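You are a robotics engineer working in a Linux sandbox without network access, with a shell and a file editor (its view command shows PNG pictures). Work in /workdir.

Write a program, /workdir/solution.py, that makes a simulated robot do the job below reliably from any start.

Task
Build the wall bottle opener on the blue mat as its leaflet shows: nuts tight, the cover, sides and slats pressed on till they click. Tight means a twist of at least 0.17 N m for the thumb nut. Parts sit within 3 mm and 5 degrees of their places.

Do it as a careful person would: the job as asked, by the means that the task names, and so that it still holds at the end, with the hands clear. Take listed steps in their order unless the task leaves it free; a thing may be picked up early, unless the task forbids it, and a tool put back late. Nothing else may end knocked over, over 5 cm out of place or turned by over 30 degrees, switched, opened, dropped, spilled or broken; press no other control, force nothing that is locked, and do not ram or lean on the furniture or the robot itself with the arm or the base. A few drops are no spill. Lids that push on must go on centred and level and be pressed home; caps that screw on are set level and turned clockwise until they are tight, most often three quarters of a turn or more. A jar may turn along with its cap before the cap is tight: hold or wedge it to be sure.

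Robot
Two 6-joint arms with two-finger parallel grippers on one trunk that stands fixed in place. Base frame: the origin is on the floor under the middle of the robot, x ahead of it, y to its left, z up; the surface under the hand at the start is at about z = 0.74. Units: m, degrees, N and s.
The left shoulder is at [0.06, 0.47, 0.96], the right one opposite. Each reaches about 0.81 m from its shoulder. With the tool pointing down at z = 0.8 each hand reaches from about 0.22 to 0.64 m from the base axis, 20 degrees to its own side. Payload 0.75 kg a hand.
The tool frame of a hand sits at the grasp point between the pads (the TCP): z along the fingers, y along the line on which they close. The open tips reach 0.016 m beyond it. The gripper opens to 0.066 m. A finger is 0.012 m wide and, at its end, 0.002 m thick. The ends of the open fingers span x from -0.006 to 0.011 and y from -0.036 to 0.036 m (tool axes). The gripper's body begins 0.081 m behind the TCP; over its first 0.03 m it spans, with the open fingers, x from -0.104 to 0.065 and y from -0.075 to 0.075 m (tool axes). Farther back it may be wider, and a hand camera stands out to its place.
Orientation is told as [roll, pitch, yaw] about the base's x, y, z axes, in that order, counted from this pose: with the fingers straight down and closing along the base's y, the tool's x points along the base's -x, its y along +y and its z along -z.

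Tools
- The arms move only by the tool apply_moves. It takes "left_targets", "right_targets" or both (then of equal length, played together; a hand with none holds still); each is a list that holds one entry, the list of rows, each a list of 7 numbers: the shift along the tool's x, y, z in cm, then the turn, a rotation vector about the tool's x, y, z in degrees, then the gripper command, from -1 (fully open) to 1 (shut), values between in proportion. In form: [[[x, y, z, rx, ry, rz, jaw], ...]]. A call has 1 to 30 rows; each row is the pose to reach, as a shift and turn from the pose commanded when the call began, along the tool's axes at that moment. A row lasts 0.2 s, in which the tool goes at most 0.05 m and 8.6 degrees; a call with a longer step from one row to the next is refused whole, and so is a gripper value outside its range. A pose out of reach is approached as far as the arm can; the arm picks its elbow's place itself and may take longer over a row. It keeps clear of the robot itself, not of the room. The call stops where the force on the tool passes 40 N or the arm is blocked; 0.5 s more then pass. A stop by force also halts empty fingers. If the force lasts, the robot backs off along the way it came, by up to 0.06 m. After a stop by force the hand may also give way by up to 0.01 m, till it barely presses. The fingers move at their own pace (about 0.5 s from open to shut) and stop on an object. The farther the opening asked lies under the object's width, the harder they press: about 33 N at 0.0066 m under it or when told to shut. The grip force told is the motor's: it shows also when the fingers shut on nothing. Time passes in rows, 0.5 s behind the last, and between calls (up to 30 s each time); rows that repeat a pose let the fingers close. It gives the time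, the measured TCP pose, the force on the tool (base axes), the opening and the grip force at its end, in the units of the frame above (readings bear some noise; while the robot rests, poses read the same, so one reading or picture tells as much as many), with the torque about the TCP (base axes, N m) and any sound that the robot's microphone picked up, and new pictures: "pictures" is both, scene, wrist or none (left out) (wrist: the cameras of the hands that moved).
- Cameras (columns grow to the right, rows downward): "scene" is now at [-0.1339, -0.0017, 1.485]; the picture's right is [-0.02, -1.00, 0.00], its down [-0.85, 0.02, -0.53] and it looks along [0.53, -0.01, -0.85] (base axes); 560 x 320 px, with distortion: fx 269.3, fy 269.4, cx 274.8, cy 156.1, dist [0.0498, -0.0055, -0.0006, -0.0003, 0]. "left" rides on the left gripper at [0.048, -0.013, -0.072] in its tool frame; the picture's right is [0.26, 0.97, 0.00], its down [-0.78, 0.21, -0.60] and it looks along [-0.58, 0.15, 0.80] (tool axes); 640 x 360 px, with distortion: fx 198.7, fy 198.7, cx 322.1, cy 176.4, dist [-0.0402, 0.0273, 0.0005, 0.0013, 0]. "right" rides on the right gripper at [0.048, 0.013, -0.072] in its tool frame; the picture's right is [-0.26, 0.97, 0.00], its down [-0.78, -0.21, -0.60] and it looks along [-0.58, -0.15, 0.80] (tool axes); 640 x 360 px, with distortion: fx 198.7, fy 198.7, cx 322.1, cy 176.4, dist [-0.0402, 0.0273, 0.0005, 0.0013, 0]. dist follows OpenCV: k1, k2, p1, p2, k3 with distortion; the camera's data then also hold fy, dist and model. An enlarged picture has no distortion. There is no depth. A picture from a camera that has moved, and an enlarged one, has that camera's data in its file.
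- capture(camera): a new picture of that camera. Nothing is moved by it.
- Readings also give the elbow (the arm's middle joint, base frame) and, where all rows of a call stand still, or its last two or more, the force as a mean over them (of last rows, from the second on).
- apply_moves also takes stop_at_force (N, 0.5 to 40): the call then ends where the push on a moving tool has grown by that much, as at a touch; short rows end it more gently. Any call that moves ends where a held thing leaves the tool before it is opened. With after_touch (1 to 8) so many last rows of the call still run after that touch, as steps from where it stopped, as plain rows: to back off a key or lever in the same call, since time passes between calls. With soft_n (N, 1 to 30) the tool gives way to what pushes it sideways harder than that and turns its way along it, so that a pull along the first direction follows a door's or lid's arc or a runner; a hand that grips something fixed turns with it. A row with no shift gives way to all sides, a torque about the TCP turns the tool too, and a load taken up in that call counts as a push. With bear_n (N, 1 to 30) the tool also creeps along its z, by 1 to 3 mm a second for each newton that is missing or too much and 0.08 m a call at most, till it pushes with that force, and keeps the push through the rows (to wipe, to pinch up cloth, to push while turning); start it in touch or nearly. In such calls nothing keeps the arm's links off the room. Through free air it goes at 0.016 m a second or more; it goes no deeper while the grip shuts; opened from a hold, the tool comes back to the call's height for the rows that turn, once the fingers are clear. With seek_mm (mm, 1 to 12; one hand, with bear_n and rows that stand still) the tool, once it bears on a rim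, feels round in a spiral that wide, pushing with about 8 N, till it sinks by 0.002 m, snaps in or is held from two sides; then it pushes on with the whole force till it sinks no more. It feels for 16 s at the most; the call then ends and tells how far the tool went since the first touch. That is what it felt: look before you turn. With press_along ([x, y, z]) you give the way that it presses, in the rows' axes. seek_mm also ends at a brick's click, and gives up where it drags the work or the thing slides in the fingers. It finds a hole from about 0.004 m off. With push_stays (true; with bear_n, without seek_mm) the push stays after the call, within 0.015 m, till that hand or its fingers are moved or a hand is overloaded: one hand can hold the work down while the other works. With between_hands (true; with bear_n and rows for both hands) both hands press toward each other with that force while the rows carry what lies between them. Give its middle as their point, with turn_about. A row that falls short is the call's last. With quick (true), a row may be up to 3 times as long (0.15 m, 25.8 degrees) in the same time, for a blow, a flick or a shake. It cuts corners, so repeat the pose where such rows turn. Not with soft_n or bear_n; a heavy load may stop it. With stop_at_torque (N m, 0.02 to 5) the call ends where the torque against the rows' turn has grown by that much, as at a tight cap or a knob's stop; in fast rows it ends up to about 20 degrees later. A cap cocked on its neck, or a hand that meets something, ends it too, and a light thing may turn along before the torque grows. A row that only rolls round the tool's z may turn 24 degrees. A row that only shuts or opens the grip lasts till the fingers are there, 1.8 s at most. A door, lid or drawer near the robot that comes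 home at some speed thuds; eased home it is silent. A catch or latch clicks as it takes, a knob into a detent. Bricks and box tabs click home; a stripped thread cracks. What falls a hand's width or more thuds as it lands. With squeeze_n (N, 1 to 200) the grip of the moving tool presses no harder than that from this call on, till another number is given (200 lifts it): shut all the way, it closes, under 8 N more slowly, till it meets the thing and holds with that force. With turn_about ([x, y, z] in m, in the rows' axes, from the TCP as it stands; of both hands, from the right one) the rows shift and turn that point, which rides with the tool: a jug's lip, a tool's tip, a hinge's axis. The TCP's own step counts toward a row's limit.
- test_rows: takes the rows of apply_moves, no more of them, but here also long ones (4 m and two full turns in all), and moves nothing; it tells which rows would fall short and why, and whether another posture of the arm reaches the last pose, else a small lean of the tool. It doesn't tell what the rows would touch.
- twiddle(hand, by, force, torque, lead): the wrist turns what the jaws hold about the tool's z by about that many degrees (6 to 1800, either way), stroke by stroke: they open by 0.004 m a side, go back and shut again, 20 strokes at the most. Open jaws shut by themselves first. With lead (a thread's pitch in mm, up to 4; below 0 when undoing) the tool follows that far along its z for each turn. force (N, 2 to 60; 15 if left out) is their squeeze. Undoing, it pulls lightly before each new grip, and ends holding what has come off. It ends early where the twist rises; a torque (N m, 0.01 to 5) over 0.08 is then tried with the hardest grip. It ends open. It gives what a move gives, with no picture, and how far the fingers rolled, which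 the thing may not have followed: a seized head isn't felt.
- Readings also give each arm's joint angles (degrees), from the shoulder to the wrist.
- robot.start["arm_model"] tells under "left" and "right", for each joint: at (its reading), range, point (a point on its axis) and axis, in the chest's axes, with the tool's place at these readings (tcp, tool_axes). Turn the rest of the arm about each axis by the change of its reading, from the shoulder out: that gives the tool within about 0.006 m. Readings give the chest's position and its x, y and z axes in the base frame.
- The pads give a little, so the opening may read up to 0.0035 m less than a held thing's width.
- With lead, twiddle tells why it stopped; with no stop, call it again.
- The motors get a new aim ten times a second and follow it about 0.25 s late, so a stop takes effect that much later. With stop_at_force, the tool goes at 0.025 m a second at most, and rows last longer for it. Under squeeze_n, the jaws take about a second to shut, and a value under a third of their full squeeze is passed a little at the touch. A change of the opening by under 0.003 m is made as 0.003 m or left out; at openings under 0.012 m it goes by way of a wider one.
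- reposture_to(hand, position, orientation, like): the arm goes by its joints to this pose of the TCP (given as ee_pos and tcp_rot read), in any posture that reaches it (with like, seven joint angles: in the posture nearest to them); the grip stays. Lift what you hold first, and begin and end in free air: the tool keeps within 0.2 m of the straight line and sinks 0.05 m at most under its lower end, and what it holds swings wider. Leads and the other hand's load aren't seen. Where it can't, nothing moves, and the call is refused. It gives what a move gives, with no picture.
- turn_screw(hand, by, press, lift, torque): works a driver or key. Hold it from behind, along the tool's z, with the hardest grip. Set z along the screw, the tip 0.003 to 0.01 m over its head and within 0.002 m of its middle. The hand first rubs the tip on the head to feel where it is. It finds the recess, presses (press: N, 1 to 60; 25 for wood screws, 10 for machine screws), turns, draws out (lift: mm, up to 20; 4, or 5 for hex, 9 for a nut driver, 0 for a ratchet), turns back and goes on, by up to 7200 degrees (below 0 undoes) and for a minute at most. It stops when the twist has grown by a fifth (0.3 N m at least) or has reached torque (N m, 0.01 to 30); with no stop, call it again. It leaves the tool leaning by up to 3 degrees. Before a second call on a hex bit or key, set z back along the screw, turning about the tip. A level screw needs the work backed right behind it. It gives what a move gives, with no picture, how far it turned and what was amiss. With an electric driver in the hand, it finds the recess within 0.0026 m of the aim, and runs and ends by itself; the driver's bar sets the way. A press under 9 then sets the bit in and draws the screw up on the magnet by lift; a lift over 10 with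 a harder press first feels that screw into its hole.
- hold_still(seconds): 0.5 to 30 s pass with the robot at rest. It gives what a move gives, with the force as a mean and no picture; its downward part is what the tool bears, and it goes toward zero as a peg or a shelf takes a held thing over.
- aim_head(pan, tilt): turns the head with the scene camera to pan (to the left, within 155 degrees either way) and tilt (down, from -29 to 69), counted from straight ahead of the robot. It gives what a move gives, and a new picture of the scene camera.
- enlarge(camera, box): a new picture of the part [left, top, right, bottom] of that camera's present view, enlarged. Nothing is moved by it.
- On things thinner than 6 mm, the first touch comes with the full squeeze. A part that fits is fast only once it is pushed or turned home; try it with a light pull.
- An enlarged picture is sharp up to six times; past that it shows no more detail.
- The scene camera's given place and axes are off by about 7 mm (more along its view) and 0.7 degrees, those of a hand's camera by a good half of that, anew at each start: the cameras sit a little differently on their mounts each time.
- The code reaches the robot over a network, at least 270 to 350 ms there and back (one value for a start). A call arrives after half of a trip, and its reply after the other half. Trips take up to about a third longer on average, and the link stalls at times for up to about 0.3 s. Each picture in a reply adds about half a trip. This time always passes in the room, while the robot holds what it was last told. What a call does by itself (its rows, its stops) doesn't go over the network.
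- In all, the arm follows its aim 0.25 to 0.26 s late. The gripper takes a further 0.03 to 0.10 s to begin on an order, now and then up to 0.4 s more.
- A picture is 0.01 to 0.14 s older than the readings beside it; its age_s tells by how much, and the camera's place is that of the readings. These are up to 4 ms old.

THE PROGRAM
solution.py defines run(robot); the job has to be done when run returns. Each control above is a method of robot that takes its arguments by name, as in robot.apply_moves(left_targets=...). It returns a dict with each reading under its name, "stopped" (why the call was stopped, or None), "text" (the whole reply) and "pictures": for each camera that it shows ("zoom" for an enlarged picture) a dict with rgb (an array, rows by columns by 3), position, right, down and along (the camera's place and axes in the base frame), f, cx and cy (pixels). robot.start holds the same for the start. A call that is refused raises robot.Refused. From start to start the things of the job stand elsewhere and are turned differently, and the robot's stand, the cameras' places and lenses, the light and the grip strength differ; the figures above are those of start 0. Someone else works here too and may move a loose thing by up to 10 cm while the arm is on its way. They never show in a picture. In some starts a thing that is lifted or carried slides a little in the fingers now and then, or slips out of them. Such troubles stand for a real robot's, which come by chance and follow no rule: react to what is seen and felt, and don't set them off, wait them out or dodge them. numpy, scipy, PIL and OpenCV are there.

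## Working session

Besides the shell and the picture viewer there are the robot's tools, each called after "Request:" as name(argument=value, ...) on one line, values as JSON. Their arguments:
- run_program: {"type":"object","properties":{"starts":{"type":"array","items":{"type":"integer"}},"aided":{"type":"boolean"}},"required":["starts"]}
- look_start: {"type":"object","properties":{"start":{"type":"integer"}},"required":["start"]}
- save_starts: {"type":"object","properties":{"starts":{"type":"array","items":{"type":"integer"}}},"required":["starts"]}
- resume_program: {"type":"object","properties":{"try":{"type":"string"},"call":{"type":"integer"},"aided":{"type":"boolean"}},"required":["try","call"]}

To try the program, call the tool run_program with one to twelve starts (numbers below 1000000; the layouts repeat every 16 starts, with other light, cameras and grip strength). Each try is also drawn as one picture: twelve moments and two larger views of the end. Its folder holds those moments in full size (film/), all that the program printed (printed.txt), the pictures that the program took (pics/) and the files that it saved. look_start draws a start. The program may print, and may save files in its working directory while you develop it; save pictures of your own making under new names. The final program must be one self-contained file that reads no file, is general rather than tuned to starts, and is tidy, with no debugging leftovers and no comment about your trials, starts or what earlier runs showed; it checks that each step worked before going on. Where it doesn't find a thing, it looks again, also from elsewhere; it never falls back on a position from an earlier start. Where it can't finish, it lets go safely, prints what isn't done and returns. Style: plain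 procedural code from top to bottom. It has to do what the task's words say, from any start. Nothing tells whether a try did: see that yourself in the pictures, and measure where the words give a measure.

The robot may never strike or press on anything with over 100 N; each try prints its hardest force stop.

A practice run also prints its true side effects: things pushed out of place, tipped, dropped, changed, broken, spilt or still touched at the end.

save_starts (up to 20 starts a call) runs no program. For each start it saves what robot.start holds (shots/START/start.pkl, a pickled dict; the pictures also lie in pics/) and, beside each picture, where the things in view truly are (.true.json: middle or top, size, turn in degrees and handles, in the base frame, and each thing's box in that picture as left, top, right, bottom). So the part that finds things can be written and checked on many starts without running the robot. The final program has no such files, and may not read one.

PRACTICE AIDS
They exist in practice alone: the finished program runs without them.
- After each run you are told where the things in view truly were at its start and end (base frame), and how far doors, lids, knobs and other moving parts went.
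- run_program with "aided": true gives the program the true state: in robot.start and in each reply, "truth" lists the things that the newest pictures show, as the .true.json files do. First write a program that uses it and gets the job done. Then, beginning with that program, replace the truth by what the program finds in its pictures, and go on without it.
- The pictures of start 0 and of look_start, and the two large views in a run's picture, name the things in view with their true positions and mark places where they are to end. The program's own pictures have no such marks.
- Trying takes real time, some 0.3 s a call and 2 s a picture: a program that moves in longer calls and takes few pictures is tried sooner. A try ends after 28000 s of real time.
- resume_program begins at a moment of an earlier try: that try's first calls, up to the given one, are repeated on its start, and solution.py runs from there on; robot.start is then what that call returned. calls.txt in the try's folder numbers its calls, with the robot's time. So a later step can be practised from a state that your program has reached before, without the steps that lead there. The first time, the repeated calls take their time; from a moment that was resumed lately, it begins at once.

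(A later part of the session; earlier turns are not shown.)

```bash
cd /workdir; cat src/d_arms.py; cat src/f_look.py
```

```text
# ---------------------------------------------------------------- the arms

DOWN = np.diag([-1.0, 1.0, -1.0])
FLANGE = about(1, np.pi / 2)
SHOULDERS = {'left': np.array([0.06, 0.47, 0.96]), 'right': np.array([0.06, -0.47, 0.96])}
UPPER_ARM, FOREARM, HAND = np.array([0.05955, 0, 0.3]), 0.3, 0.19974
FULL_OPENING = 0.066
TIP = np.array([0, 0, 0.013])
JOINT_RANGE = np.array([(-170, -40, 24, -168, 10, -170), (170, 68, 160, 168, 120, 170)]) * DEG
# How far each joint's command leads its reading when it turns backward and forward.
PLAY = np.array([(-0.3, -2.0, -1.1, -0.15, -0.25, -0.3), (0.33, -0.55, -0.15, 0.25, 0.15, 0.3)]) * DEG
STIFFNESS = np.array([100, 230, 265, 67, 70, 20])
# An arm's errors: joint offsets, sag, the shoulder's place, and a lasting and a passing twist of the tool.
ERROR_SIZES = np.r_[np.array([1.5, 1.5, 1.5, 2.5, 2, 1.5, 0.4, 0.4, 0.6]) * DEG, 0.018, 0.013, 0.004,
                    [0.005] * 3, [0.6 * DEG] * 3, [0.0012] * 3, [0.25 * DEG] * 3]


def arm_at(hand, joints):
    """The tool's pose and the elbow's place at these joint angles."""
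    waist, shoulder, elbow, roll, pitch, twist = np.moveaxis(joints, -1, 0)
    fore = about(2, waist) @ about(1, shoulder + elbow - np.pi / 2)
    last = fore @ about(0, roll) @ about(1, pitch) @ about(0, twist)
    middle = SHOULDERS[hand] + about(2, waist) @ about(1, shoulder) @ UPPER_ARM
    return pose(last @ FLANGE, middle + FOREARM * fore[..., 0] + HAND * last[..., 0]), middle


def joints_at(hand, tool):
    x, y, z = np.moveaxis(tool[..., :3, 3] - HAND * tool[..., :3, 2] - SHOULDERS[hand], -1, 0)
    upper, span = size(UPPER_ARM), np.sqrt(x * x + y * y + z * z)
    waist, slope = np.arctan2(y, x), np.arctan2(np.hypot(x, y), z)
    rise, drop = [np.arccos(np.clip((a * a + span ** 2 - b * b) / (2 * a * span), -1, 1)) for a, b in ((upper, FOREARM), (FOREARM, upper))]
    shoulder = slope - rise - np.arctan2(UPPER_ARM[0], UPPER_ARM[2])
    wrist = about(1, np.pi / 2 - slope - drop) @ about(2, -waist) @ tool[..., :3, :3] @ FLANGE.T
    return np.stack([waist, shoulder, slope + drop - shoulder, np.arctan2(wrist[..., 1, 0], -wrist[..., 2, 0]),
                     np.arccos(np.clip(wrist[..., 0, 0], -1, 1)), np.arctan2(wrist[..., 0, 1], wrist[..., 0, 2])], -1)


def joint_errors(joints, error):
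    _, shoulder, elbow, roll, pitch, _ = np.moveaxis(joints, -1, 0)
    fore = shoulder + elbow
    levers = np.stack([np.sin(shoulder) + np.sin(fore) - 1.5, np.sin(fore) - 0.9, np.sin(fore + pitch * np.cos(roll)) / 2], -1)
    return error[:6] + (2 * levers * error[6:9]) @ np.eye(6)[[1, 2, 4]]


def tool_error(error):
    return twisted(np.eye(4), error[12:18] + error[18:])


def true_tool(arm, joints, error):
    """Where the tool that carries the camera truly is at these readings."""
    return pose(place=error[9:12]) @ arm_at(arm['hand'], joints + joint_errors(joints, error))[0] @ tool_error(error)


def grip_pose(arm):
    return true_tool(arm, arm['joints'], arm['error']) @ arm['fingers']


def joints_for(arm, grip):
    """The readings at which the fingers truly have this pose."""
    error = arm['error']
    true = joints_at(arm['hand'], pose(place=-error[9:12]) @ grip @ invert(tool_error(error) @ arm['fingers']))
    joints = true
    for _ in range(3):
        joints = true - joint_errors(joints, error)
    return joints


def joint_margin(joints):
    return np.minimum(joints - JOINT_RANGE[0], JOINT_RANGE[1] - joints).min(-1)


def read_pose(reply, hand):
    turn = Rotation.from_euler('xyz', reply[hand + '_tcp_rot'], degrees=True).as_matrix()
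    return pose(turn @ DOWN, reply[hand + '_ee_pos'])


def make_arm(robot, hand):
    tool, camera = read_pose(robot.start, hand), picture_of(robot.start['pictures'][hand])
    return {'robot': robot, 'hand': hand, 'aim': tool, 'joints': joints_at(hand, tool), 'seen at': joints_at(hand, tool),
            'angles': robot.start[hand + '_joint angles'], 'opening': FULL_OPENING, 'gap': FULL_OPENING, 'play': PLAY.copy(),
            'error': np.zeros(24), 'doubt': np.diag(ERROR_SIZES ** 2), 'camera': camera, 'mount': invert(tool) @ camera['pose'],
            'fingers': np.eye(4), 'held': None, 'clicked': False, 'adrift': False}


def note(arm, reply):
    hand = arm['hand']
    arm.update(joints=joints_at(hand, read_pose(reply, hand)), gap=reply[hand + '_finger_gap'], angles=reply[hand + '_joint angles'])
    arm['clicked'] |= 'snap' in str(reply.get('heard'))
    if reply['stopped'] or any('out of reach' in key for key in reply):
        arm['aim'] = arm_at(hand, arm['joints'] + PLAY.mean(0))[0]
        arm.update(target=arm['joints'], adrift=True)
    return reply


def send(arm, aims, **options):
    """Runs the rows that lead through these commanded poses."""
    jaw = float(np.clip(1 - 2 * arm['opening'] / FULL_OPENING, -1, 1))
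    steps = invert(arm['aim']) @ np.array(aims)
    turns = Rotation.from_matrix(steps[:, :3, :3]).as_rotvec(degrees=True)
    rows = np.column_stack([steps[:, :3, 3] * 100, turns, np.full(len(steps), jaw)]).tolist()
    reply = arm['robot'].apply_moves(**{arm['hand'] + '_targets': [rows]}, **options)
    arm['aim'] = aims[-1]
    return note(arm, reply)


def between(start, end, step, turn=6 * DEG):
    """Poses along the straight way from start to end, without the start."""
    twist = difference(start, end)
    count = int(max(size(twist[:3]) / step, size(twist[3:]) / turn)) + 1
    return [twisted(start, twist * (k + 1) / count) for k in range(count)]


def follow(arm, path, free=True, **options):
    """Moves through a list of joint readings, with each joint's command leading by its play.

    In free air the play is measured anew on the way. Returns the last reply.
    """
    if free and arm['adrift']:
        regain_aim(arm)
    before = arm['joints'] if free else arm['target']
    travel = np.diff([before, *path], axis=0)
    share = np.clip(0.5 + travel * len(path) / (0.2 * DEG), 0, 1)
    aims, last = [], arm['aim']
    for goal in arm_at(arm['hand'], np.array(path) + arm['play'][0] + share * np.diff(arm['play'], axis=0))[0]:
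        aims += between(last, goal, 0.045, (20 if options.get('quick') else 8.4) * DEG)
        last = goal
    arm['target'] = path[-1]
    count = 10 if options.get('quick') else 21
    for first in range(0, len(aims), count):
        reply = send(arm, aims[first:first + count], **options)
        if reply['stopped']:
            return reply
    if free:
        lead = joints_at(arm['hand'], arm['aim']) - arm['joints']
        turned = np.abs(arm['joints'] - before) > 0.2 * DEG
        excess = lead - arm['play'][0] - share[-1] * (arm['play'][1] - arm['play'][0])
        arm['play'] = np.clip(arm['play'] + 0.25 * turned * excess, PLAY - 0.6 * DEG, PLAY + 0.6 * DEG)
    return reply


def move(arm, goal, step=0.005):
    """Takes the fingers straight to this pose."""
    return follow(arm, joints_for(arm, np.array(between(grip_pose(arm), goal, step))))


def bear(arm, goal, force, rows=4, pull=(0, 0)):
    """Leads the fingers to this pose while they push down on what they touch, and pull it along the table."""
    joints = joints_for(arm, goal)
    tips = placed(arm_at(arm['hand'], joints + 1e-5 * np.eye(7, 6))[0], TIP[None])[:, 0]
    target = joints + (tips[:6] - tips[6]) / 1e-5 @ (*pull, -force) / STIFFNESS
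    return follow(arm, np.linspace(arm['target'], target, rows + 1)[1:], free=False)


def set_opening(arm, opening, **options):
    arm['opening'] = opening
    return send(arm, [arm['aim']] * 2, **options)


def reposture(arm, joints):
    """Goes to these readings by the robot's own way, after which its commanded pose is known."""
    aim = arm_at(arm['hand'], joints + arm['play'].mean(0))[0]
    angles = Rotation.from_matrix(aim[:3, :3] @ DOWN).as_euler('xyz', degrees=True)
    reply = arm['robot'].reposture_to(hand=arm['hand'], position=aim[:3, 3].tolist(), orientation=angles.tolist(),
                                      like=list(arm['angles']))
    arm.update(aim=aim, target=joints, adrift=False)
    return note(arm, reply)


def regain_aim(arm):
    """Sets the commanded pose, which a stop leaves unknown, to where the arm stands. If refused, it stays unknown."""
    with contextlib.suppress(arm['robot'].Refused):
        reposture(arm, arm['joints'])


def age_errors(arm):
    """Forgets the passing part of the arm's error as far as it has moved since its last picture."""
    kept = 0.97 * np.exp(-size((arm['joints'] - arm['seen at']) * (1, 1, 1, 0.4, 0.4, 0.3)) / (25 * DEG))
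    scale = np.r_[np.ones(18), np.full(6, kept)]
    arm['error'] = arm['error'] * scale
    arm['doubt'] = arm['doubt'] * np.outer(scale, scale) + np.diag((1 - scale ** 2) * ERROR_SIZES ** 2)
    arm['seen at'] = arm['joints']


def tool_mover(arm, members, extra):
    """What rides on the tool, with the doubt that the arm's errors leave, and an extra share of their first doubt."""
    tool = true_tool(arm, arm['joints'], arm['error'])
    slopes = np.column_stack([difference(tool, true_tool(arm, arm['joints'], arm['error'] + 1e-5 * unit)) for unit in np.eye(24)]) / 1e-5
    prior = arm['doubt'] + np.diag((extra * ERROR_SIZES) ** 2)
    return dict(mover(members, np.linalg.cholesky(slopes @ prior @ slopes.T), tool[:3, 3]), slopes=slopes, prior=prior)


def learn_errors(arm, group):
    """Takes over what a fit has shown about the tool's pose."""
    gain = group['prior'] @ group['slopes'].T @ np.linalg.inv(group['twists']).T
    arm['error'] = arm['error'] + gain @ group['moved']
    arm['doubt'] = group['prior'] - gain @ (np.eye(6) - group['doubt']) @ gain.T


# ---------------------------------------------------------------- looking

GOOD_MATCH = 0.5


def enlarged(robot, camera, box):
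    return picture_of(robot.enlarge(camera=camera, box=[int(round(side)) for side in box])['pictures']['zoom'])


def overview(job, area):
    """A sharp picture of the scene camera that shows these points."""
    robot = job['robot']
    wide = picture_of(robot.capture(camera='scene')['pictures']['scene'])
    limit = np.array(wide['image'].shape[1::-1])
    pixels = np.clip(project(wide, area)[0], 0, limit)
    tile = limit // 4
    low, high = np.minimum(pixels.min(0), limit - tile), np.maximum(pixels.max(0) - tile, 0)
    counts = np.ceil(np.maximum(high - low, 0) / (tile - 4)).astype(int) + 1
    starts = itertools.product(*[np.linspace(a, b, count).round() for a, b, count in zip(low, high, counts)])
    picture = joined([enlarged(robot, 'scene', (*start, *(start + tile))) for start in starts])
    picture['pose'] = job['scene fix'] @ picture['pose']
    return picture


def hand_pictures(arm, points=None):
    """A picture of the hand's camera, and an enlarged one round the points, at their likely true poses."""
    robot, hand = arm['robot'], arm['hand']
    pictures = [picture_of(robot.capture(camera=hand)['pictures'][hand])]
    age_errors(arm)

    def correct(picture):
        arm['joints'] = joints_at(hand, picture['pose'] @ invert(arm['mount']))
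        picture['pose'] = true_tool(arm, arm['joints'], arm['error']) @ arm['mount']
    correct(pictures[0])
    if points is not None:
        limit = np.array(pictures[0]['image'].shape[1::-1])
        pixels = project(pictures[0], points)[0]
        span = limit * np.clip(((np.ptp(pixels, axis=0) + 24) / limit).max(), 0.25, 0.55)
        start = np.clip((pixels.min(0) + pixels.max(0) - span) / 2, 0, limit - span)
        pictures.append(enlarged(robot, hand, (*start, *(start + span))))
        correct(pictures[1])
    return pictures


def fingers_of(arm):
    return {'kind': 'fingers', 'shape': finger_shape(arm['gap'] + 0.002 * (arm['held'] is not None)), 'pose': grip_pose(arm)}


def measure_fingers(arm):
    """Finds where the fingers truly are before the hand's camera."""
    twists = spread(0.005, 0.005, 0.004, 0.004)
    for opening in (0.034, 0.014):
        set_opening(arm, opening)
        pictures = hand_pictures(arm, carry(grip_pose(arm), np.array([(-0.01, -0.03, 0.02), (0.015, 0.03, -0.025)])))
        for picture in pictures:
            picture['pose'] = arm['mount']
        fingers = dict(fingers_of(arm), pose=arm['fingers'])
        group = mover([fingers], twists, arm['mount'][:3, 3])
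        rough_fit(pictures[0], [fingers], [], group)
        fine_fit(pictures[:1], [fingers], [], [group])
        fine_fit(pictures, [fingers], [], [group])
        arm['fingers'], twists = fingers['pose'], twists @ np.linalg.cholesky(group['doubt']) * 2
    set_opening(arm, FULL_OPENING)


def grip_doubt(arm, scale):
    """How a part can sit askew between the fingers: mostly along their faces."""
    axes = grip_pose(arm)[:3, :3]
    sizes = np.array([scale, 0.3 * MM, scale, 0.7 * DEG, scale / MM * 1.5 * DEG, 0.7 * DEG])
    return np.kron(np.eye(2), axes) * sizes


def sits_well(body):
    return body['seen'] < 25 or body['match'] > GOOD_MATCH


def fit_afresh(pictures, body, screens, starts, twists, pivot):
    """Moves a body to the best of its fits from several starts, each a pose and a deduction from its match."""
    trials = []
    for frame, deduction in starts:
        trial = dict(body, pose=frame)
        group = mover([trial], twists, pivot)
        rough_fit(pictures[0], [trial], screens, group, False)
        fine_fit(pictures[:1], [trial], screens, [group])
        fine_fit(pictures, [trial], screens, [group], FINER)
        trials.append((trial['match'] - deduction, trial['pose']))
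    body['pose'] = max(trials, key=lambda trial: trial[0])[1]


def fit_grip(pictures, arm, fingers, screens):
    """Finds the held part anew, however it has turned or slid between the fingers."""
    part, tip, closing = arm['held'], carry(fingers['pose'], TIP), fingers['pose'][:3, 1]
    sideways = np.cross(closing, UP)
    twists = [np.r_[0, 0, 0, closing * angle] for angle in range(-24, 25, 8)]
    twists += [np.r_[-UP * sink, closing * angle] for angle in (-10, 0, 10) for sink in (5, 10, 15)]
    twists += [np.r_[sideways * slide, 0, 0, 0] for slide in (-12, -6, 6, 12)]
    twists += [np.r_[0, 0, 0, sideways * angle] for angle in (-26, -13, 13, 26) if part['kind'] in ROUND]
    starts = [(twisted(part['pose'], twist * np.repeat((MM, DEG), 3), tip), 0.003 * size(twist)) for twist in twists]
    fit_afresh(pictures, part, screens, starts, grip_doubt(arm, 0.003), tip)


def fit_fallen(job, pictures, part, screens):
    """Finds a round part anew near its place, whichever way up it lies."""
    middle = middle_of(part)
    spot = (*middle[:2], resting_height(job, part['kind'], middle[None])[0])
    starts = [(flat(*spot, yaw * DEG) @ lying(part['kind'], tipped), 0.06 + 0.16 * (tipped > 0))
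              for tipped in (0, *TIPPED[part['kind']]) for yaw in (range(0, 360, 20) if tipped == 90 else [0])]
    fit_afresh(pictures, part, screens, [(part['pose'], 0), *starts], spread(0.005, 0.002, 2 * DEG, 8 * DEG), middle)


def fit_view(job, arm, pictures, fingers, still, target, leeway, first):
    """Fits the camera, the board, the loose things and the held part to the pictures of a hand's camera.

    A rough search comes first: for the camera by all that stands still, for the board apart from that, or for neither.
    """
    wide, held, screens = pictures[0], arm['held'], [fingers, job['surroundings']]
    carried, built, afresh = [] if held is None else [held], assembly(job), leeway > 1 and first == 'together'
    loose = [body for body in still if body.get('state') == 'loose']
    camera = tool_mover(arm, [*pictures, fingers, *carried], 0.2 * (leeway - 1))
    stir = 0.003 * leeway if job['board']['stirred'] else 0.0008 * leeway ** 1.5
    groups = [camera, mover(built, spread(stir, 0.0002, 0.05 * DEG, 6 * stir))]
    if first == 'together':
        rough_fit(wide, still, screens + carried, camera)
    if first == 'apart':
        rough_fit(wide, [job['bench'], *loose], screens + carried + built, camera)
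        rough_fit(wide, built, screens + carried + loose, groups[1])
    for body in loose:
        if body is target:
            others = screens + [other for other in still if other is not body]
            if afresh and body['kind'] in ROUND:
                fit_fallen(job, pictures, body, others)
            groups.append(mover([body], leeway * spread(0.003, 0.0005, body['askew'], 1.5 * DEG), middle_of(body)))
            rough_fit(wide, [body], others, groups[-1])
        else:
            groups.append(mover([body], spread(0.0015, 0.0004, 0, 0.7 * DEG)))
    if target is not None and target.get('state') == 'set':
        groups.append(mover([target], spread(0.0004, target['lift'] / 2 + 0.001, DEG, 0.3 * DEG), middle_of(target)))
        if target['lift']:
            rough_fit(wide, [target], screens + [other for other in still if other is not target], groups[-1])
    for body in carried:
        if afresh:
            fit_grip(pictures, arm, fingers, screens)
        groups.append(mover([body], grip_doubt(arm, 0.002), carry(fingers['pose'], TIP)))
        rough_fit(wide, [body], screens, groups[-1])
    fine_fit(pictures[:1], still + carried, screens, groups)
    return fine_fit(pictures, still + carried, screens, groups, FINER)[0], camera


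def look(job, arm, target=None, close=True):
    """Takes pictures with the hand's camera and brings all that is known up to them.

    What doesn't fit stays as it was. Returns the wide picture if the board, the held part and the
    target all fit; else None.
    """
    held = arm['held']
    if held is not None:
        held['pose'] = grip_pose(arm) @ held['grip']
    wanted = [body for body in (held, target) if body is not None]
    points = carry(wanted[0]['pose'], wanted[0]['shape']['corners']) if wanted and close else None
    if close and held is not None:
        points = np.vstack([points, points - UP * 0.02])
    pictures = hand_pictures(arm, points)
    wide, fingers = pictures[0], fingers_of(arm)
    if held is not None:
        held['pose'] = fingers['pose'] @ held['grip']
    still = [body for body in things(job, job['surroundings'])
             if body['shape']['radius'] > 0.1 or in_frame(wide, *project(wide, middle_of(body)), -40)]
    members = [*pictures, fingers, *things(job), *wanted]
    for body in members:
        body.update(seen=0, match=0)
    before, fits = [dict(body) for body in members], []
    for leeway, first in ((1, 'together'), (1, 'neither'), (1, 'apart'), (3, 'together'), (3, 'apart')):
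        match, camera = fit_view(job, arm, pictures, fingers, still, target, leeway, first)
        sound = match > GOOD_MATCH and (sits_well(job['board']) or match > 0.65 and job['board']['match'] > 0.3)
        good = sound and all(body['seen'] >= 25 and sits_well(body) for body in wanted)
        fits.append((good, sound, match - 0.01 * leeway, camera, [dict(body) for body in members]))
        for body, old in zip(members, before):
            body['pose'] = old['pose']
        enough = 0.72 if size((camera['twists'] @ camera['moved'])[3:]) < 1.5 * DEG else 0.82
        if good and sits_well(job['board']) and match > enough and all(body['match'] > 0.7 for body in wanted):
            break
    good, sound, match, camera, fitted = max(fits, key=lambda fit: fit[:3])
    for body, new in zip(members, fitted):
        body.update(seen=new['seen'], match=new['match'])
    job['debug'] = (pictures, [body for body in things(job, job['surroundings'])], fitted, members, match, camera, len(fits), good)
    if not sound:
        return None
    learn_errors(arm, camera)
    for body, new in zip(members, fitted):
        if 'image' in body or body.get('state') != 'loose' and body is not held or sits_well(body):
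            body['pose'] = new['pose']
    job['board']['stirred'] &= job['board']['seen'] < 25
    if held is not None and sits_well(held):
        held['grip'] = invert(fingers['pose']) @ held['pose']
    return wide if good else None
```

```bash
cd /workdir; cat src/e_plan.py
```

```text
# ---------------------------------------------------------------- planning grasps and ways

# Boxes round the right gripper's body in the tool's frame; the left one is its mirror image.
GRIPPER_BOXES = [(-28, 28, -75, 75, -112, -83), (-104, -28, -25, 25, -130, -83), (-28, 28, -32, 32, -200, -112),
                 (36, 60, 1, 25, -92, -68), (28, 64, -8, 32, -104, -84)]
ARM_RADIUS = 0.034
LEANS, ALL_LEANS = np.arange(-35, 66, 5) * DEG, np.arange(-180, 180, 5) * DEG
TURNS = range(0, 360, 10)
# Grasps of each part: places of the fingertips' middle (mm), turns of the closing line (degrees)
# and the width between the fingers (mm).
GRASPS = {
    'plinth': ([(x, 0, z) for x in range(-54, 55, 9) for z in (4, 7)], (0, 180), 52),
    'opener': ([(x, 0, z) for x in range(-48, 49, 8) for z in (2, 4.5)], (0, 180), 42),
    'nut': ([(0, 0, 12)], TURNS, 23.6),
    'slug': ([(0, 0, 12)], TURNS, 20),
    'cover': ([(0, 0, 11)], TURNS, 36),
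    'bottom': ([(x, 0, 30) for x in range(-24, 25, 8)], (0, 180), 8),
    'side': ([(x, 0, 34) for x in range(-36, 37, 9)], (0, 180), 12),
    'slat': ([(0, y, z) for y in range(-30, 31, 10) for z in (3, 7)], (90, 270), 34),
}
# How far over its place a part is let go where the fingers can't follow it all the way.
DROP = {'plinth': 0.005, 'opener': 0.007, 'slug': 0.004}
HOVER = 0.035
STROKE_OPENING, RIM_OPENING = 0.034, 0.031
# Grasps by which the board is dragged: a point on it, turns of the closing line and the width there.
HANDLES = {'inner stud': ((-0.045, 0, 0.033), TURNS, 0.0056), 'outer stud': ((-0.135, 0, 0.033), TURNS, 0.0056),
           'plinth': ((-0.1, 0, 0.028), (0, 180), 0.052), 'bottom': ((0.147, 0, 0.033), (90, 270), 0.008)}
# How far from the board's middle the mat's friction acts.
FRICTION_RADIUS = 0.15
# The cost above which a move isn't tried, and the cost of one more move.
COST_LIMIT, DETOUR = 14.0, 2.5


def things(job, *but):
    """Everything that stands on the table and whose place is known."""
    bodies = [job['bench'], job['surroundings'], job['board'], *[part for part in job['parts'] if part['state'] != 'held']]
    return [body for body in bodies if not any(body is other for other in but)]


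def assembly(job):
    return [job['board'], *[part for part in job['parts'] if part['state'] == 'set']]


def surface_points(low, high, gap):
    axes = [np.linspace(a, b, int((b - a) / gap) + 2) for a, b in zip(low, high)]
    points = np.stack(np.meshgrid(*axes), -1).reshape(-1, 3)
    return points[((points == low) | (points == high)).any(1)]


def gripper_points(hand, opening):
    """Points on the fingers and on the gripper's body, in the tool's frame."""
    tip, root = np.array(FINGER_HULLS[0]).reshape(2, 4, 3)
    rings = [tip + share * (root - tip) for share in np.linspace(0, 1, 9) ** 1.5]
    finger = np.vstack([*rings, *[(ring[:2] + ring[2:]) / 2 for ring in rings], FINGER_HULLS[1]]) * MM + (0, opening / 2, 0)
    body = np.vstack([surface_points(box[0::2], box[1::2], 22) for box in GRIPPER_BOXES]) * MM
    return np.vstack([finger, finger * (1, -1, 1)]), body * (1, -1 if hand == 'left' else 1, 1)


def placed(frames, points):
    return points @ np.swapaxes(frames[..., :3, :3], -1, -2) + frames[..., None, :3, 3]


def clearance(arm, grips, opening, obstacles, load=None):
    """The room left round the fingers, and round the rest of the arm, at each of these poses."""
    fingers, body = gripper_points(arm['hand'], opening)
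    if load is not None:
        fingers = np.vstack([fingers, load])
    elbow = arm_at(arm['hand'], joints_for(arm, grips))[1]
    wrist = grips[:, :3, 3] - HAND * grips[:, :3, 2]
    forearm = wrist[:, None] + np.linspace(0, 1, 10)[:, None] * (elbow - wrist)[:, None]
    rest = np.minimum(distance(placed(grips, body), obstacles, 0.03).min(1), distance(forearm, obstacles).min(1) - ARM_RADIUS)
    return distance(placed(grips, fingers), obstacles, 0.03).min(1), rest


def hand_pose(point, turn, lean, roll=0.0):
    """The tool's pose with its fingertips round a point. A lean above zero lowers the camera; a roll lowers one finger."""
    axes = about(2, turn) @ about(0, roll) @ DOWN @ about(1, -lean)
    return pose(axes, point - axes @ TIP)


def backed(grips, way):
    """The fingers' poses drawn back by this way, as nearly straight up as their faces allow."""
    up = UP - grips[..., :3, 1] * grips[..., 2:3, 1]
    return pose(place=way * up / np.linalg.norm(up, axis=-1, keepdims=True)) @ grips


def off_trunk(grips):
    body = grips[..., :3, 3] - 0.087 * grips[..., :3, 2]
    return (body[..., 0] > 0.262) | (body[..., 2] > 0.9)


def reach_costs(arm, grips):
    margin = np.minimum(*[joint_margin(joints_for(arm, raised(grips, height))) for height in (0, HOVER)])
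    allowed = (margin > 0) & off_trunk(grips) & (grips[..., 2, 2] < -0.3)
    return np.where(allowed, 5 * np.exp(-np.abs(margin) / (5 * DEG)) + 8 * grips[..., 2, 1] ** 2, np.inf)


def room_costs(arm, grips, opening, obstacles):
    fingers, rest = clearance(arm, np.vstack([grips, raised(grips, HOVER)]), opening, obstacles)
    room = np.minimum(fingers, rest / 2 - 0.001).reshape(2, -1).min(0)
    return np.where(room > 0, 5 * np.exp(-np.abs(room) / 0.002), np.inf)


def lean_cost(lean):
    return ((lean / DEG - 20) / 25) ** 2


def cheapest(arm, awkward, stages, limit):
    """The best row of poses, with one pose out of each stage's row: its cost and those poses.

    A stage is an array of rows of poses, the fingers' opening and the obstacles. Room is checked only
    for the leaders.
    """
    costs = [reach_costs(arm, stage[0]) for stage in stages]
    checked = [cost == np.inf for cost in costs]
    while True:
        total = awkward + sum(cost.min(1) for cost in costs)
        leaders = np.argsort(total)[:6]
        if total[leaders[0]] >= limit:
            return np.inf, None
        picks = [(leaders[0], cost[leaders[0]].argmin()) for cost in costs]
        if all(done[pick] for done, pick in zip(checked, picks)):
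            return total[leaders[0]], [stage[0][pick] for stage, pick in zip(stages, picks)]
        for (poses, opening, obstacles), cost, done in zip(stages, costs, checked):
            todo = np.zeros(cost.shape, bool)
            todo[leaders[:, None], np.argsort(cost[leaders], kind='stable')[:, :3]] = True
            todo &= ~done
            if todo.any():
                cost[todo] += room_costs(arm, poses[todo], opening, obstacles)
                done |= todo


def open_for(width):
    return min(FULL_OPENING, width + 0.014)


def plan_transfer(job, part, goal, obstacles, drop=0.0, limit=COST_LIMIT):
    """The cheapest way for one hand to take a part to a goal among these obstacles; or None.

    Where room is short, the wide open fingers take a round part off their middle and draw it in.
    """
    kind, best = part['kind'], None
    points, turns, width = GRASPS[kind]
    ends = np.array([goal @ flat(0, 0, 0, turn * DEG) for turn in range(0, 360, 360 if kind in ROUND else SYMMETRY[kind])])
    fallen = kind in ROUND and not upright(part['pose'])
    rows = list(itertools.product(points, [turns] if kind in ROUND else [[turn] for turn in turns], ALL_LEANS if fallen else LEANS))
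    grasps = np.array([hand_pose(np.array(point) * MM, np.array(row) * DEG, lean) for point, row, lean in rows])
    awkward = np.array([lean_cost(lean) + (np.hypot(*point[:2]) / 28) ** 2 + 0.5 * (point[2] - points[0][2]) for point, _, lean in rows])
    awkward = awkward * (not fallen) + CHANCE.uniform(0, min(job['failures'], 3), len(awkward))
    setting, width = (raised(ends @ grasps, drop), width * MM + 0.008, obstacles), width * MM
    spare = (FULL_OPENING - width) / 2 - 0.004
    for aside, arm in itertools.product((0, spare, -spare) if kind in ROUND else (0,), job['arms']):
        opening = open_for(width + 2 * abs(aside))
        taking = (part['pose'] @ grasps @ flat(0, aside, 0), opening, things(job, part))
        cost, poses = cheapest(arm, awkward + 4 * (aside != 0), [taking, setting], limit)
        if poses is not None:
            grasp, limit = invert(part['pose']) @ poses[0], cost
            best = {'cost': cost, 'arm': arm, 'part': part, 'grasp': grasp, 'width': width, 'opening': opening,
                    'goal': raised(poses[1], -drop) @ flat(0, aside, 0) @ invert(grasp)}
    return best


def handles(job):
    """Where the fingers can hold the board as far as it is built."""
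    kinds = [body['kind'] for body in assembly(job)]
    return [HANDLES[kind] for kind in ('plinth', 'bottom') if kind in kinds] or [HANDLES['inner stud'], HANDLES['outer stud']]


def dragged(job, point, shift):
    """The board's pose after one of its points was dragged along the table by this shift."""
    frame, step = job['board']['pose'], np.r_[shift[:2], 0] / 4
    for _ in range(4):
        lever = frame[:3, :3] @ (point[0], point[1], 0)
        turn = np.cross(lever, step) / (FRICTION_RADIUS ** 2 + lever @ lever)
        frame = twisted(frame, np.r_[step, turn], frame[:3, 3] + lever)
    return frame


def with_board_at(job, frame):
    """The job as it will be with the board at this pose."""
    change, built = frame @ invert(job['board']['pose']), [id(body) for body in assembly(job)]
    parts = [dict(part, pose=change @ part['pose']) if id(part) in built else part for part in job['parts']]
    return dict(job, board=dict(job['board'], pose=frame), parts=parts)


def has_room(job, goal):
    """Whether the board can slide to this pose: on the mat for the most part, and clear of the tray and the loose parts."""
    board = job['board']
    now, then = [carry(invert(job['bench']['pose']) @ frame, board['shape']['corners'][:8])[:, :2] for frame in (board['pose'], goal)]
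    inside = (then >= np.minimum(now.min(0), (-0.091, -0.232))) & (then <= np.maximum(now.max(0), (0.115, 0.232)))
    loose = [carry(part['pose'], surface_points(*part['shape']['solids'][0][1:], 0.01)) for part in job['parts'] if part['state'] == 'loose']
    way = [dict(board, pose=frame) for frame in between(board['pose'], goal, 0.01)]
    return inside.all() and not (loose and distance(np.vstack(loose), way).min() < 0.004)


def plan_slide(job, handle, goal, limit=COST_LIMIT):
    """The cheapest way to drag the board to this pose by a handle; or None."""
    (point, turns, width), board, best = handle, job['board'], None
    rows = list(itertools.product(turns, LEANS))
    grasps = np.array([[hand_pose(np.array(point), turn * DEG, lean)] for turn, lean in rows])
    stages = [(frame @ grasps, open_for(width), things(with_board_at(job, frame))) for frame in (board['pose'], goal)]
    for arm in job['arms']:
        cost, poses = cheapest(arm, np.array([lean_cost(lean) for _, lean in rows]), stages, limit)
        if poses is not None:
            grasp, limit = invert(board['pose']) @ poses[0], cost
            best = {'move': 'slide', 'cost': cost, 'arm': arm, 'part': board, 'grasp': grasp, 'width': width,
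                    'opening': open_for(width), 'goal': goal}
    return best


def plan_centring(job):
    """The slide that brings the board nearest to lying straight on the mat's middle; None if none helps much."""
    board, corners = job['board'], job['board']['shape']['corners'][:8]
    across = invert(job['bench']['pose']) @ board['pose']
    centred = job['bench']['pose'] @ flat(0, 0, 0.002, np.sign(across[1, 0]) * np.pi / 2)

    def astray(frame):
        return np.sqrt(((carry(frame, corners) - carry(centred, corners)) ** 2).sum(1).mean())
    best, least = None, astray(board['pose']) - 0.004
    for handle, share in itertools.product(handles(job), (1, 0.5)):
        point = np.array(handle[0])
        goal = dragged(job, point, share * (carry(centred, point) - carry(board['pose'], point)))
        plan = astray(goal) < least and has_room(job, goal) and plan_slide(job, handle, goal, COST_LIMIT / 2)
        if plan:
            best, least = plan, astray(goal)
    return best


def rests(job, part):
    """Free places where the part can be put down."""
    if part['kind'] in ROUND:
        spots = [('board', flat(u, 0, 0.02)) for u in (0.06, 0.085, 0.11)]
        spots += [('bench', flat(x, -0.232, 0)) for x in np.arange(-0.24, 0.05, 0.04)]
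        spots += [('bench', flat(x, y, 0.004)) for x in (-0.22, -0.13) for y in (-0.1, 0.08, 0.145)]
    elif part['kind'] in SLOTTED:
        spots = [('bench', slot) for slot in SLOTS]
    else:
        yaws = np.array({'slat': [0], 'plinth': [90], 'opener': [90, -90]}[part['kind']]) * DEG
        spots = [('bench', flat(x, 0.145, 0.012, yaw)) for x in (-0.22, -0.175, -0.13) for yaw in yaws]
        spots += [('bench', flat(-0.175, y, 0.012, yaw + np.pi / 2)) for y in (-0.175, -0.14, -0.105) for yaw in yaws]
    others = [body for body in things(job, part) if body['kind'] in GRASPS]
    points = surface_points(part['shape']['corners'].min(0), part['shape']['corners'].max(0), 0.01)
    frames = [job[body]['pose'] @ spot for body, spot in spots]
    return [frame for frame in frames if distance(carry(frame, points), others).min() > 0.012
            and all(size(frame[:3, 3] - blocked) > 0.01 for blocked in job['blocked rests'])]


def plan_fit(job, part, place, limit):
    """The next move that brings a part to its place: straight there, or first to a rest from where a
    hand can do that better. None if there is none within the limit."""
    goal, drop = job['board']['pose'] @ place, DROP.get(part['kind'], 0)
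    without = dict(job, parts=[other for other in job['parts'] if other is not part])
    best = plan_transfer(job, part, goal, things(without), drop, limit)
    if best is not None:
        best, limit = dict(best, move='fit'), best['cost']
    for rest in rests(job, part) if limit > DETOUR else []:
        then = plan_transfer(without, dict(part, pose=rest), goal, things(without), drop, limit - DETOUR)
        plan = then and plan_transfer(job, part, rest, things(without), 0, 2 * (limit - DETOUR - then['cost']))
        if plan is not None:
            limit = DETOUR + then['cost'] + plan['cost'] / 2
            best = dict(plan, move='rest', cost=limit)
    return best


def plan_righting(job, part):
    """The next move that helps to stand a fallen round part up; or None.

    From its head it is laid on its side. From its side it is stood up, or else laid where that can be done.
    """
    without = dict(job, parts=[other for other in job['parts'] if other is not part])
    obstacles, stands, best, limit = things(without), rests(job, part), None, 2.5 * COST_LIMIT
    sides = [(flat(*rest[:3, 3], yaw * DEG) @ lying(part['kind'], 90), rest) for rest in stands[:6] for yaw in range(0, 360, 30)]
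    on_head = part['pose'][2, 2] < -0.5
    for goal, stand in [(rest, None) for rest in stands if not on_head] + sides:
        extra = 0 if stand is None else 2 * DETOUR
        if stand is not None and limit > extra:
            then = plan_transfer(without, dict(part, pose=goal), stand, obstacles, 0, min(limit - extra, 2 * DETOUR))
            extra += then['cost'] if then else 2 * DETOUR if on_head else np.inf
        plan = limit > extra and plan_transfer(job, part, goal, obstacles, 0, limit - extra)
        if plan:
            best, limit = dict(plan, move='rest'), plan['cost'] + extra
    return best


def rim_grasps(job, arm, nut, guesses):
    """Poses that hold a nut's knob with one finger lower than the other, and the least margin that each leaves.

    A guess is a turn, a lean, a roll, and a shift of the fingers along their x and their z.
    """
    centre = carry(nut['pose'], UP * 0.0145)
    grips = hand_pose(centre, *guesses.T[:3]) @ pose(place=np.insert(guesses[:, 3:], 1, 0, axis=1))
    level = grips[:, :3, 1] * (1, 1, 0)
    rim = 0.0118 * level / np.linalg.norm(level, axis=1, keepdims=True)
    flanks = np.stack([side * rim + height * UP for side in (1, -1) for height in np.linspace(-0.0065, 0.0065, 5)], 1)
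    across, _, along = placed(invert(grips), centre + flanks).T
    on_pads = np.minimum(0.016 - along, 0.006 + 0.2 * (0.016 - along) - np.abs(across)).reshape(2, 5, -1).max(1).min(0)
    both = np.array([grips, backed(grips, HOVER)])
    margins = np.minimum(on_pads, (joint_margin(joints_for(arm, both)).min(0) / DEG + 2.3) * 0.003)
    near = margins > -0.002
    fingers, rest = clearance(arm, both[:, near].reshape(-1, 4, 4), RIM_OPENING, things(job, nut))
    margins[near] = np.minimum(margins[near], np.minimum(2 * fingers + 0.003, rest / 2 + 0.005).reshape(2, -1).min(0))
    return grips, np.where(near, margins, -1)


def plan_fetch(job, nut):
    """A way to bring a nut that no level grasp reaches to a rest, with one finger lower than the other; or None."""
    best, least = None, 0
    for arm, side in itertools.product(job['arms'], (1, -1)):
        low = np.array([0, -60 * DEG, (26 * side - 16) * DEG, -0.005, -0.004])
        high = np.array([360 * DEG, 65 * DEG, (26 * side + 16) * DEG, 0.005, 0.01])
        guesses = CHANCE.uniform(low, high, (20000, 5))
        for scatter in (6, 4, 3, 2, 1, 1):
            guesses = guesses[np.argsort(-rim_grasps(job, arm, nut, guesses)[1])[:25]]
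            near = CHANCE.normal(np.repeat(guesses, 16, axis=0), scatter * np.array([DEG, DEG, DEG, 0.3 * MM, 0.3 * MM]))
            guesses = np.vstack([guesses, np.clip(near, low, high)])
        grips, margins = rim_grasps(job, arm, nut, guesses)
        grasp, roll = invert(nut['pose']) @ grips[margins.argmax()], abs(guesses[margins.argmax(), 2])
        width = 0.0236 * np.cos(roll) + 0.013 * np.sin(roll)
        rest = best_rest(arm, dict(nut, grip=invert(grasp), width=width), rests(job, nut), things(job, nut))
        if margins.max() > least and rest is not None:
            least = margins.max()
            best = {'move': 'rest', 'cost': least, 'arm': arm, 'part': nut, 'grasp': grasp, 'width': width,
                    'opening': RIM_OPENING, 'goal': rest, 'any hold': True}
    return best


def plan_step(job, kind, place):
    """The next move toward this step; or None. Where the place is hard to reach, it slides the board.

    Of two nuts the harder one is fetched first, while there is more room round it.
    """
    parts = []
    for part in job['parts']:
        if part['kind'] == kind and part['state'] == 'loose':
            reached = plan_transfer(job, part, part['pose'], things(job, part), 0, 1.6 * COST_LIMIT)
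            if kind in ROUND and not upright(part['pose']):
                if reached and (plan := plan_righting(job, part)):
                    return plan
            elif reached:
                parts.append(part)
            elif kind == 'nut' and (plan := plan_fetch(job, part)):
                return plan
    plans = sorted(filter(None, (plan_fit(job, part, place, COST_LIMIT) for part in parts)), key=lambda plan: plan['cost'])
    if kind == 'nut' and plans and not job['failures']:
        return next((plan for plan in plans if plan['part'].get('came from') is not None), plans[-1])
    best, limit = (plans[0], plans[0]['cost']) if plans else (None, COST_LIMIT)
    shifts = itertools.product((-0.04, -0.033, -0.026, -0.018, -0.01, 0), (0, -0.02, 0.02, -0.04, 0.04, -0.06, 0.06))
    for shift, handle, part in itertools.product(sorted(shifts, key=size)[1:], handles(job), parts):
        extra, goal = 1.6 * DETOUR + size(shift) / 0.03, dragged(job, handle[0], np.array(shift))
        plan = limit > extra and has_room(job, goal) and plan_slide(job, handle, goal, 4 * (limit - extra))
        then = plan and plan_fit(with_board_at(job, goal), part, place, limit - extra - plan['cost'] / 4)
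        if then:
            best, limit = plan, extra + then['cost'] + plan['cost'] / 4
    return best or plan_centring(job)


def best_rest(arm, part, places, obstacles):
    """The one of these places at which a hand can best put down a part that it holds; or None."""
    turns = np.arange(0, 360, SYMMETRY[part['kind']]) * DEG
    grips = np.reshape([place @ flat(0, 0, 0, turns) @ invert(part['grip']) for place in places], (-1, len(turns), 4, 4))
    far = np.array([size(place[:3, 3] - part['pose'][:3, 3]) for place in places]) / 0.15
    for spare, limit in ((0.024, COST_LIMIT), (0.008, 3 * COST_LIMIT)):
        poses = places and cheapest(arm, far, [(raised(grips, 0.002), part['width'] + spare, obstacles)], limit)[1]
        if poses:
            return raised(poses[0], -0.002) @ part['grip']
    return None


def plan_touch(job, point):
    """The arm and the pose with which shut fingertips come best to this point; or None."""
    leans = LEANS[np.abs(LEANS) < 36 * DEG]
    grips = np.array([hand_pose(point, np.array(TURNS) * DEG, lean) for lean in leans])
    plans = [(*cheapest(arm, (leans / (15 * DEG)) ** 2, [(grips, 0, things(job))], COST_LIMIT), arm) for arm in job['arms']]
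    _, poses, arm = min(plans, key=lambda plan: plan[0])
    return poses and (arm, poses[0])


def nut_centre(job, nut):
    return carry(job['board']['pose'] @ nut['place'], UP * 0.016)


def plan_stroke(job, nut):
    """The arm, the turns and the lean of a long and easy clockwise stroke round a nut on its stud; or None."""
    turns, best, limit = -np.array(TURNS) * DEG, None, COST_LIMIT
    for arm, lean in itertools.product(job['arms'], LEANS[LEANS > 0]):
        grips = hand_pose(nut_centre(job, nut), turns, lean)
        costs = reach_costs(arm, grips) + lean_cost(lean)
        some = costs < limit
        if some.any():
            costs[some] += room_costs(arm, grips[some], STROKE_OPENING, things(job, nut))
        joints = joints_for(arm, grips)
        costs[np.abs(joints - np.roll(joints, 1, axis=0)).max(1) > 40 * DEG] = np.inf
        for first, span in itertools.product(range(len(grips)), (3, 6, 9, 12, 15)):
            cost = costs[(first + np.arange(span + 1)) % len(grips)].max() + 30 / span
            if cost < limit:
                best, limit = (arm, turns[first] - np.arange(0, 10 * span + 1, 7.5) * DEG, lean), cost
    return best


def stretch(arm, first, last):
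    """Closely spaced joint readings from first to last, without the first."""
    twist = difference(*arm_at(arm['hand'], np.array([first, last]))[0])
    count = int(np.ceil(max(size(twist[:3]) / 0.025, np.abs(last - first).max() / (5 * DEG))))
    return np.linspace(first, last, count + 1)[1:]


def plan_way(job, arm, goal):
    """Joint readings that lead to the goal's clear of everything, round one corner near each end; or None."""
    ends = np.array([arm['joints'], goal])
    load = None if arm['held'] is None else carry(arm['held']['grip'], arm['held']['shape']['corners'])

    def room_at(path):
        grips = true_tool(arm, path, arm['error']) @ arm['fingers']
        room = np.minimum(*clearance(arm, grips, arm['opening'], things(job), load))
        return np.where(off_trunk(grips), room, -1), grips[:, :3, 3]
    end_rooms, end_places = room_at(ends)

    def lack(first, last):
        """By how much the way misses the room that is asked, which grows with the distance from both ends."""
        path = stretch(arm, first, last)
        if not len(path):
            return 0
        rooms, places = room_at(path)
        asked = (0.8 * end_rooms + 0.15 * np.linalg.norm(places[:, None] - end_places, axis=2)).min(1)
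        return max(0, (np.minimum(asked, 0.022) - rooms).max()) if rooms.min() > min(0, end_rooms.min() - 0.001) else 1
    lifts = np.array([(0, -lift - fold, fold, 0, 0, 0) for fold in (0, 12, 30) for lift in (0, 4, 8, 13, 20, 28)])
    swerves = CHANCE.normal((0, -20, 8, 0, 0, 0), (12, 12, 18, 20, 20, 25), (40, 6))
    best, least = None, 0.008
    for shifts, count in ((lifts[:1], 1), (lifts, 40), (swerves, 80)):
        corners = []
        for end in ends:
            low, high = np.minimum(JOINT_RANGE[0] + 2 * DEG, end), np.maximum(JOINT_RANGE[1] - 2 * DEG, end)
            corners.append([(lack(corner, end), corner) for corner in np.clip(end + shifts * DEG, low, high)])
        pairs = [(max(a[0], b[0]), size(a[1] - ends[0]) + size(b[1] - ends[1]), a[1], b[1]) for a, b in itertools.product(*corners)]
        for worst, _, first, last in sorted(pairs, key=lambda pair: pair[0] * 300 + pair[1])[:count]:
            worst = worst if worst >= least else max(worst, lack(first, last))
            if worst < least:
                least = worst
                best = np.vstack([stretch(arm, *part) for part in ((ends[0], first), (first, last), (last, goal))] + [goal])
            if least == 0:
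                return best
    return best
```

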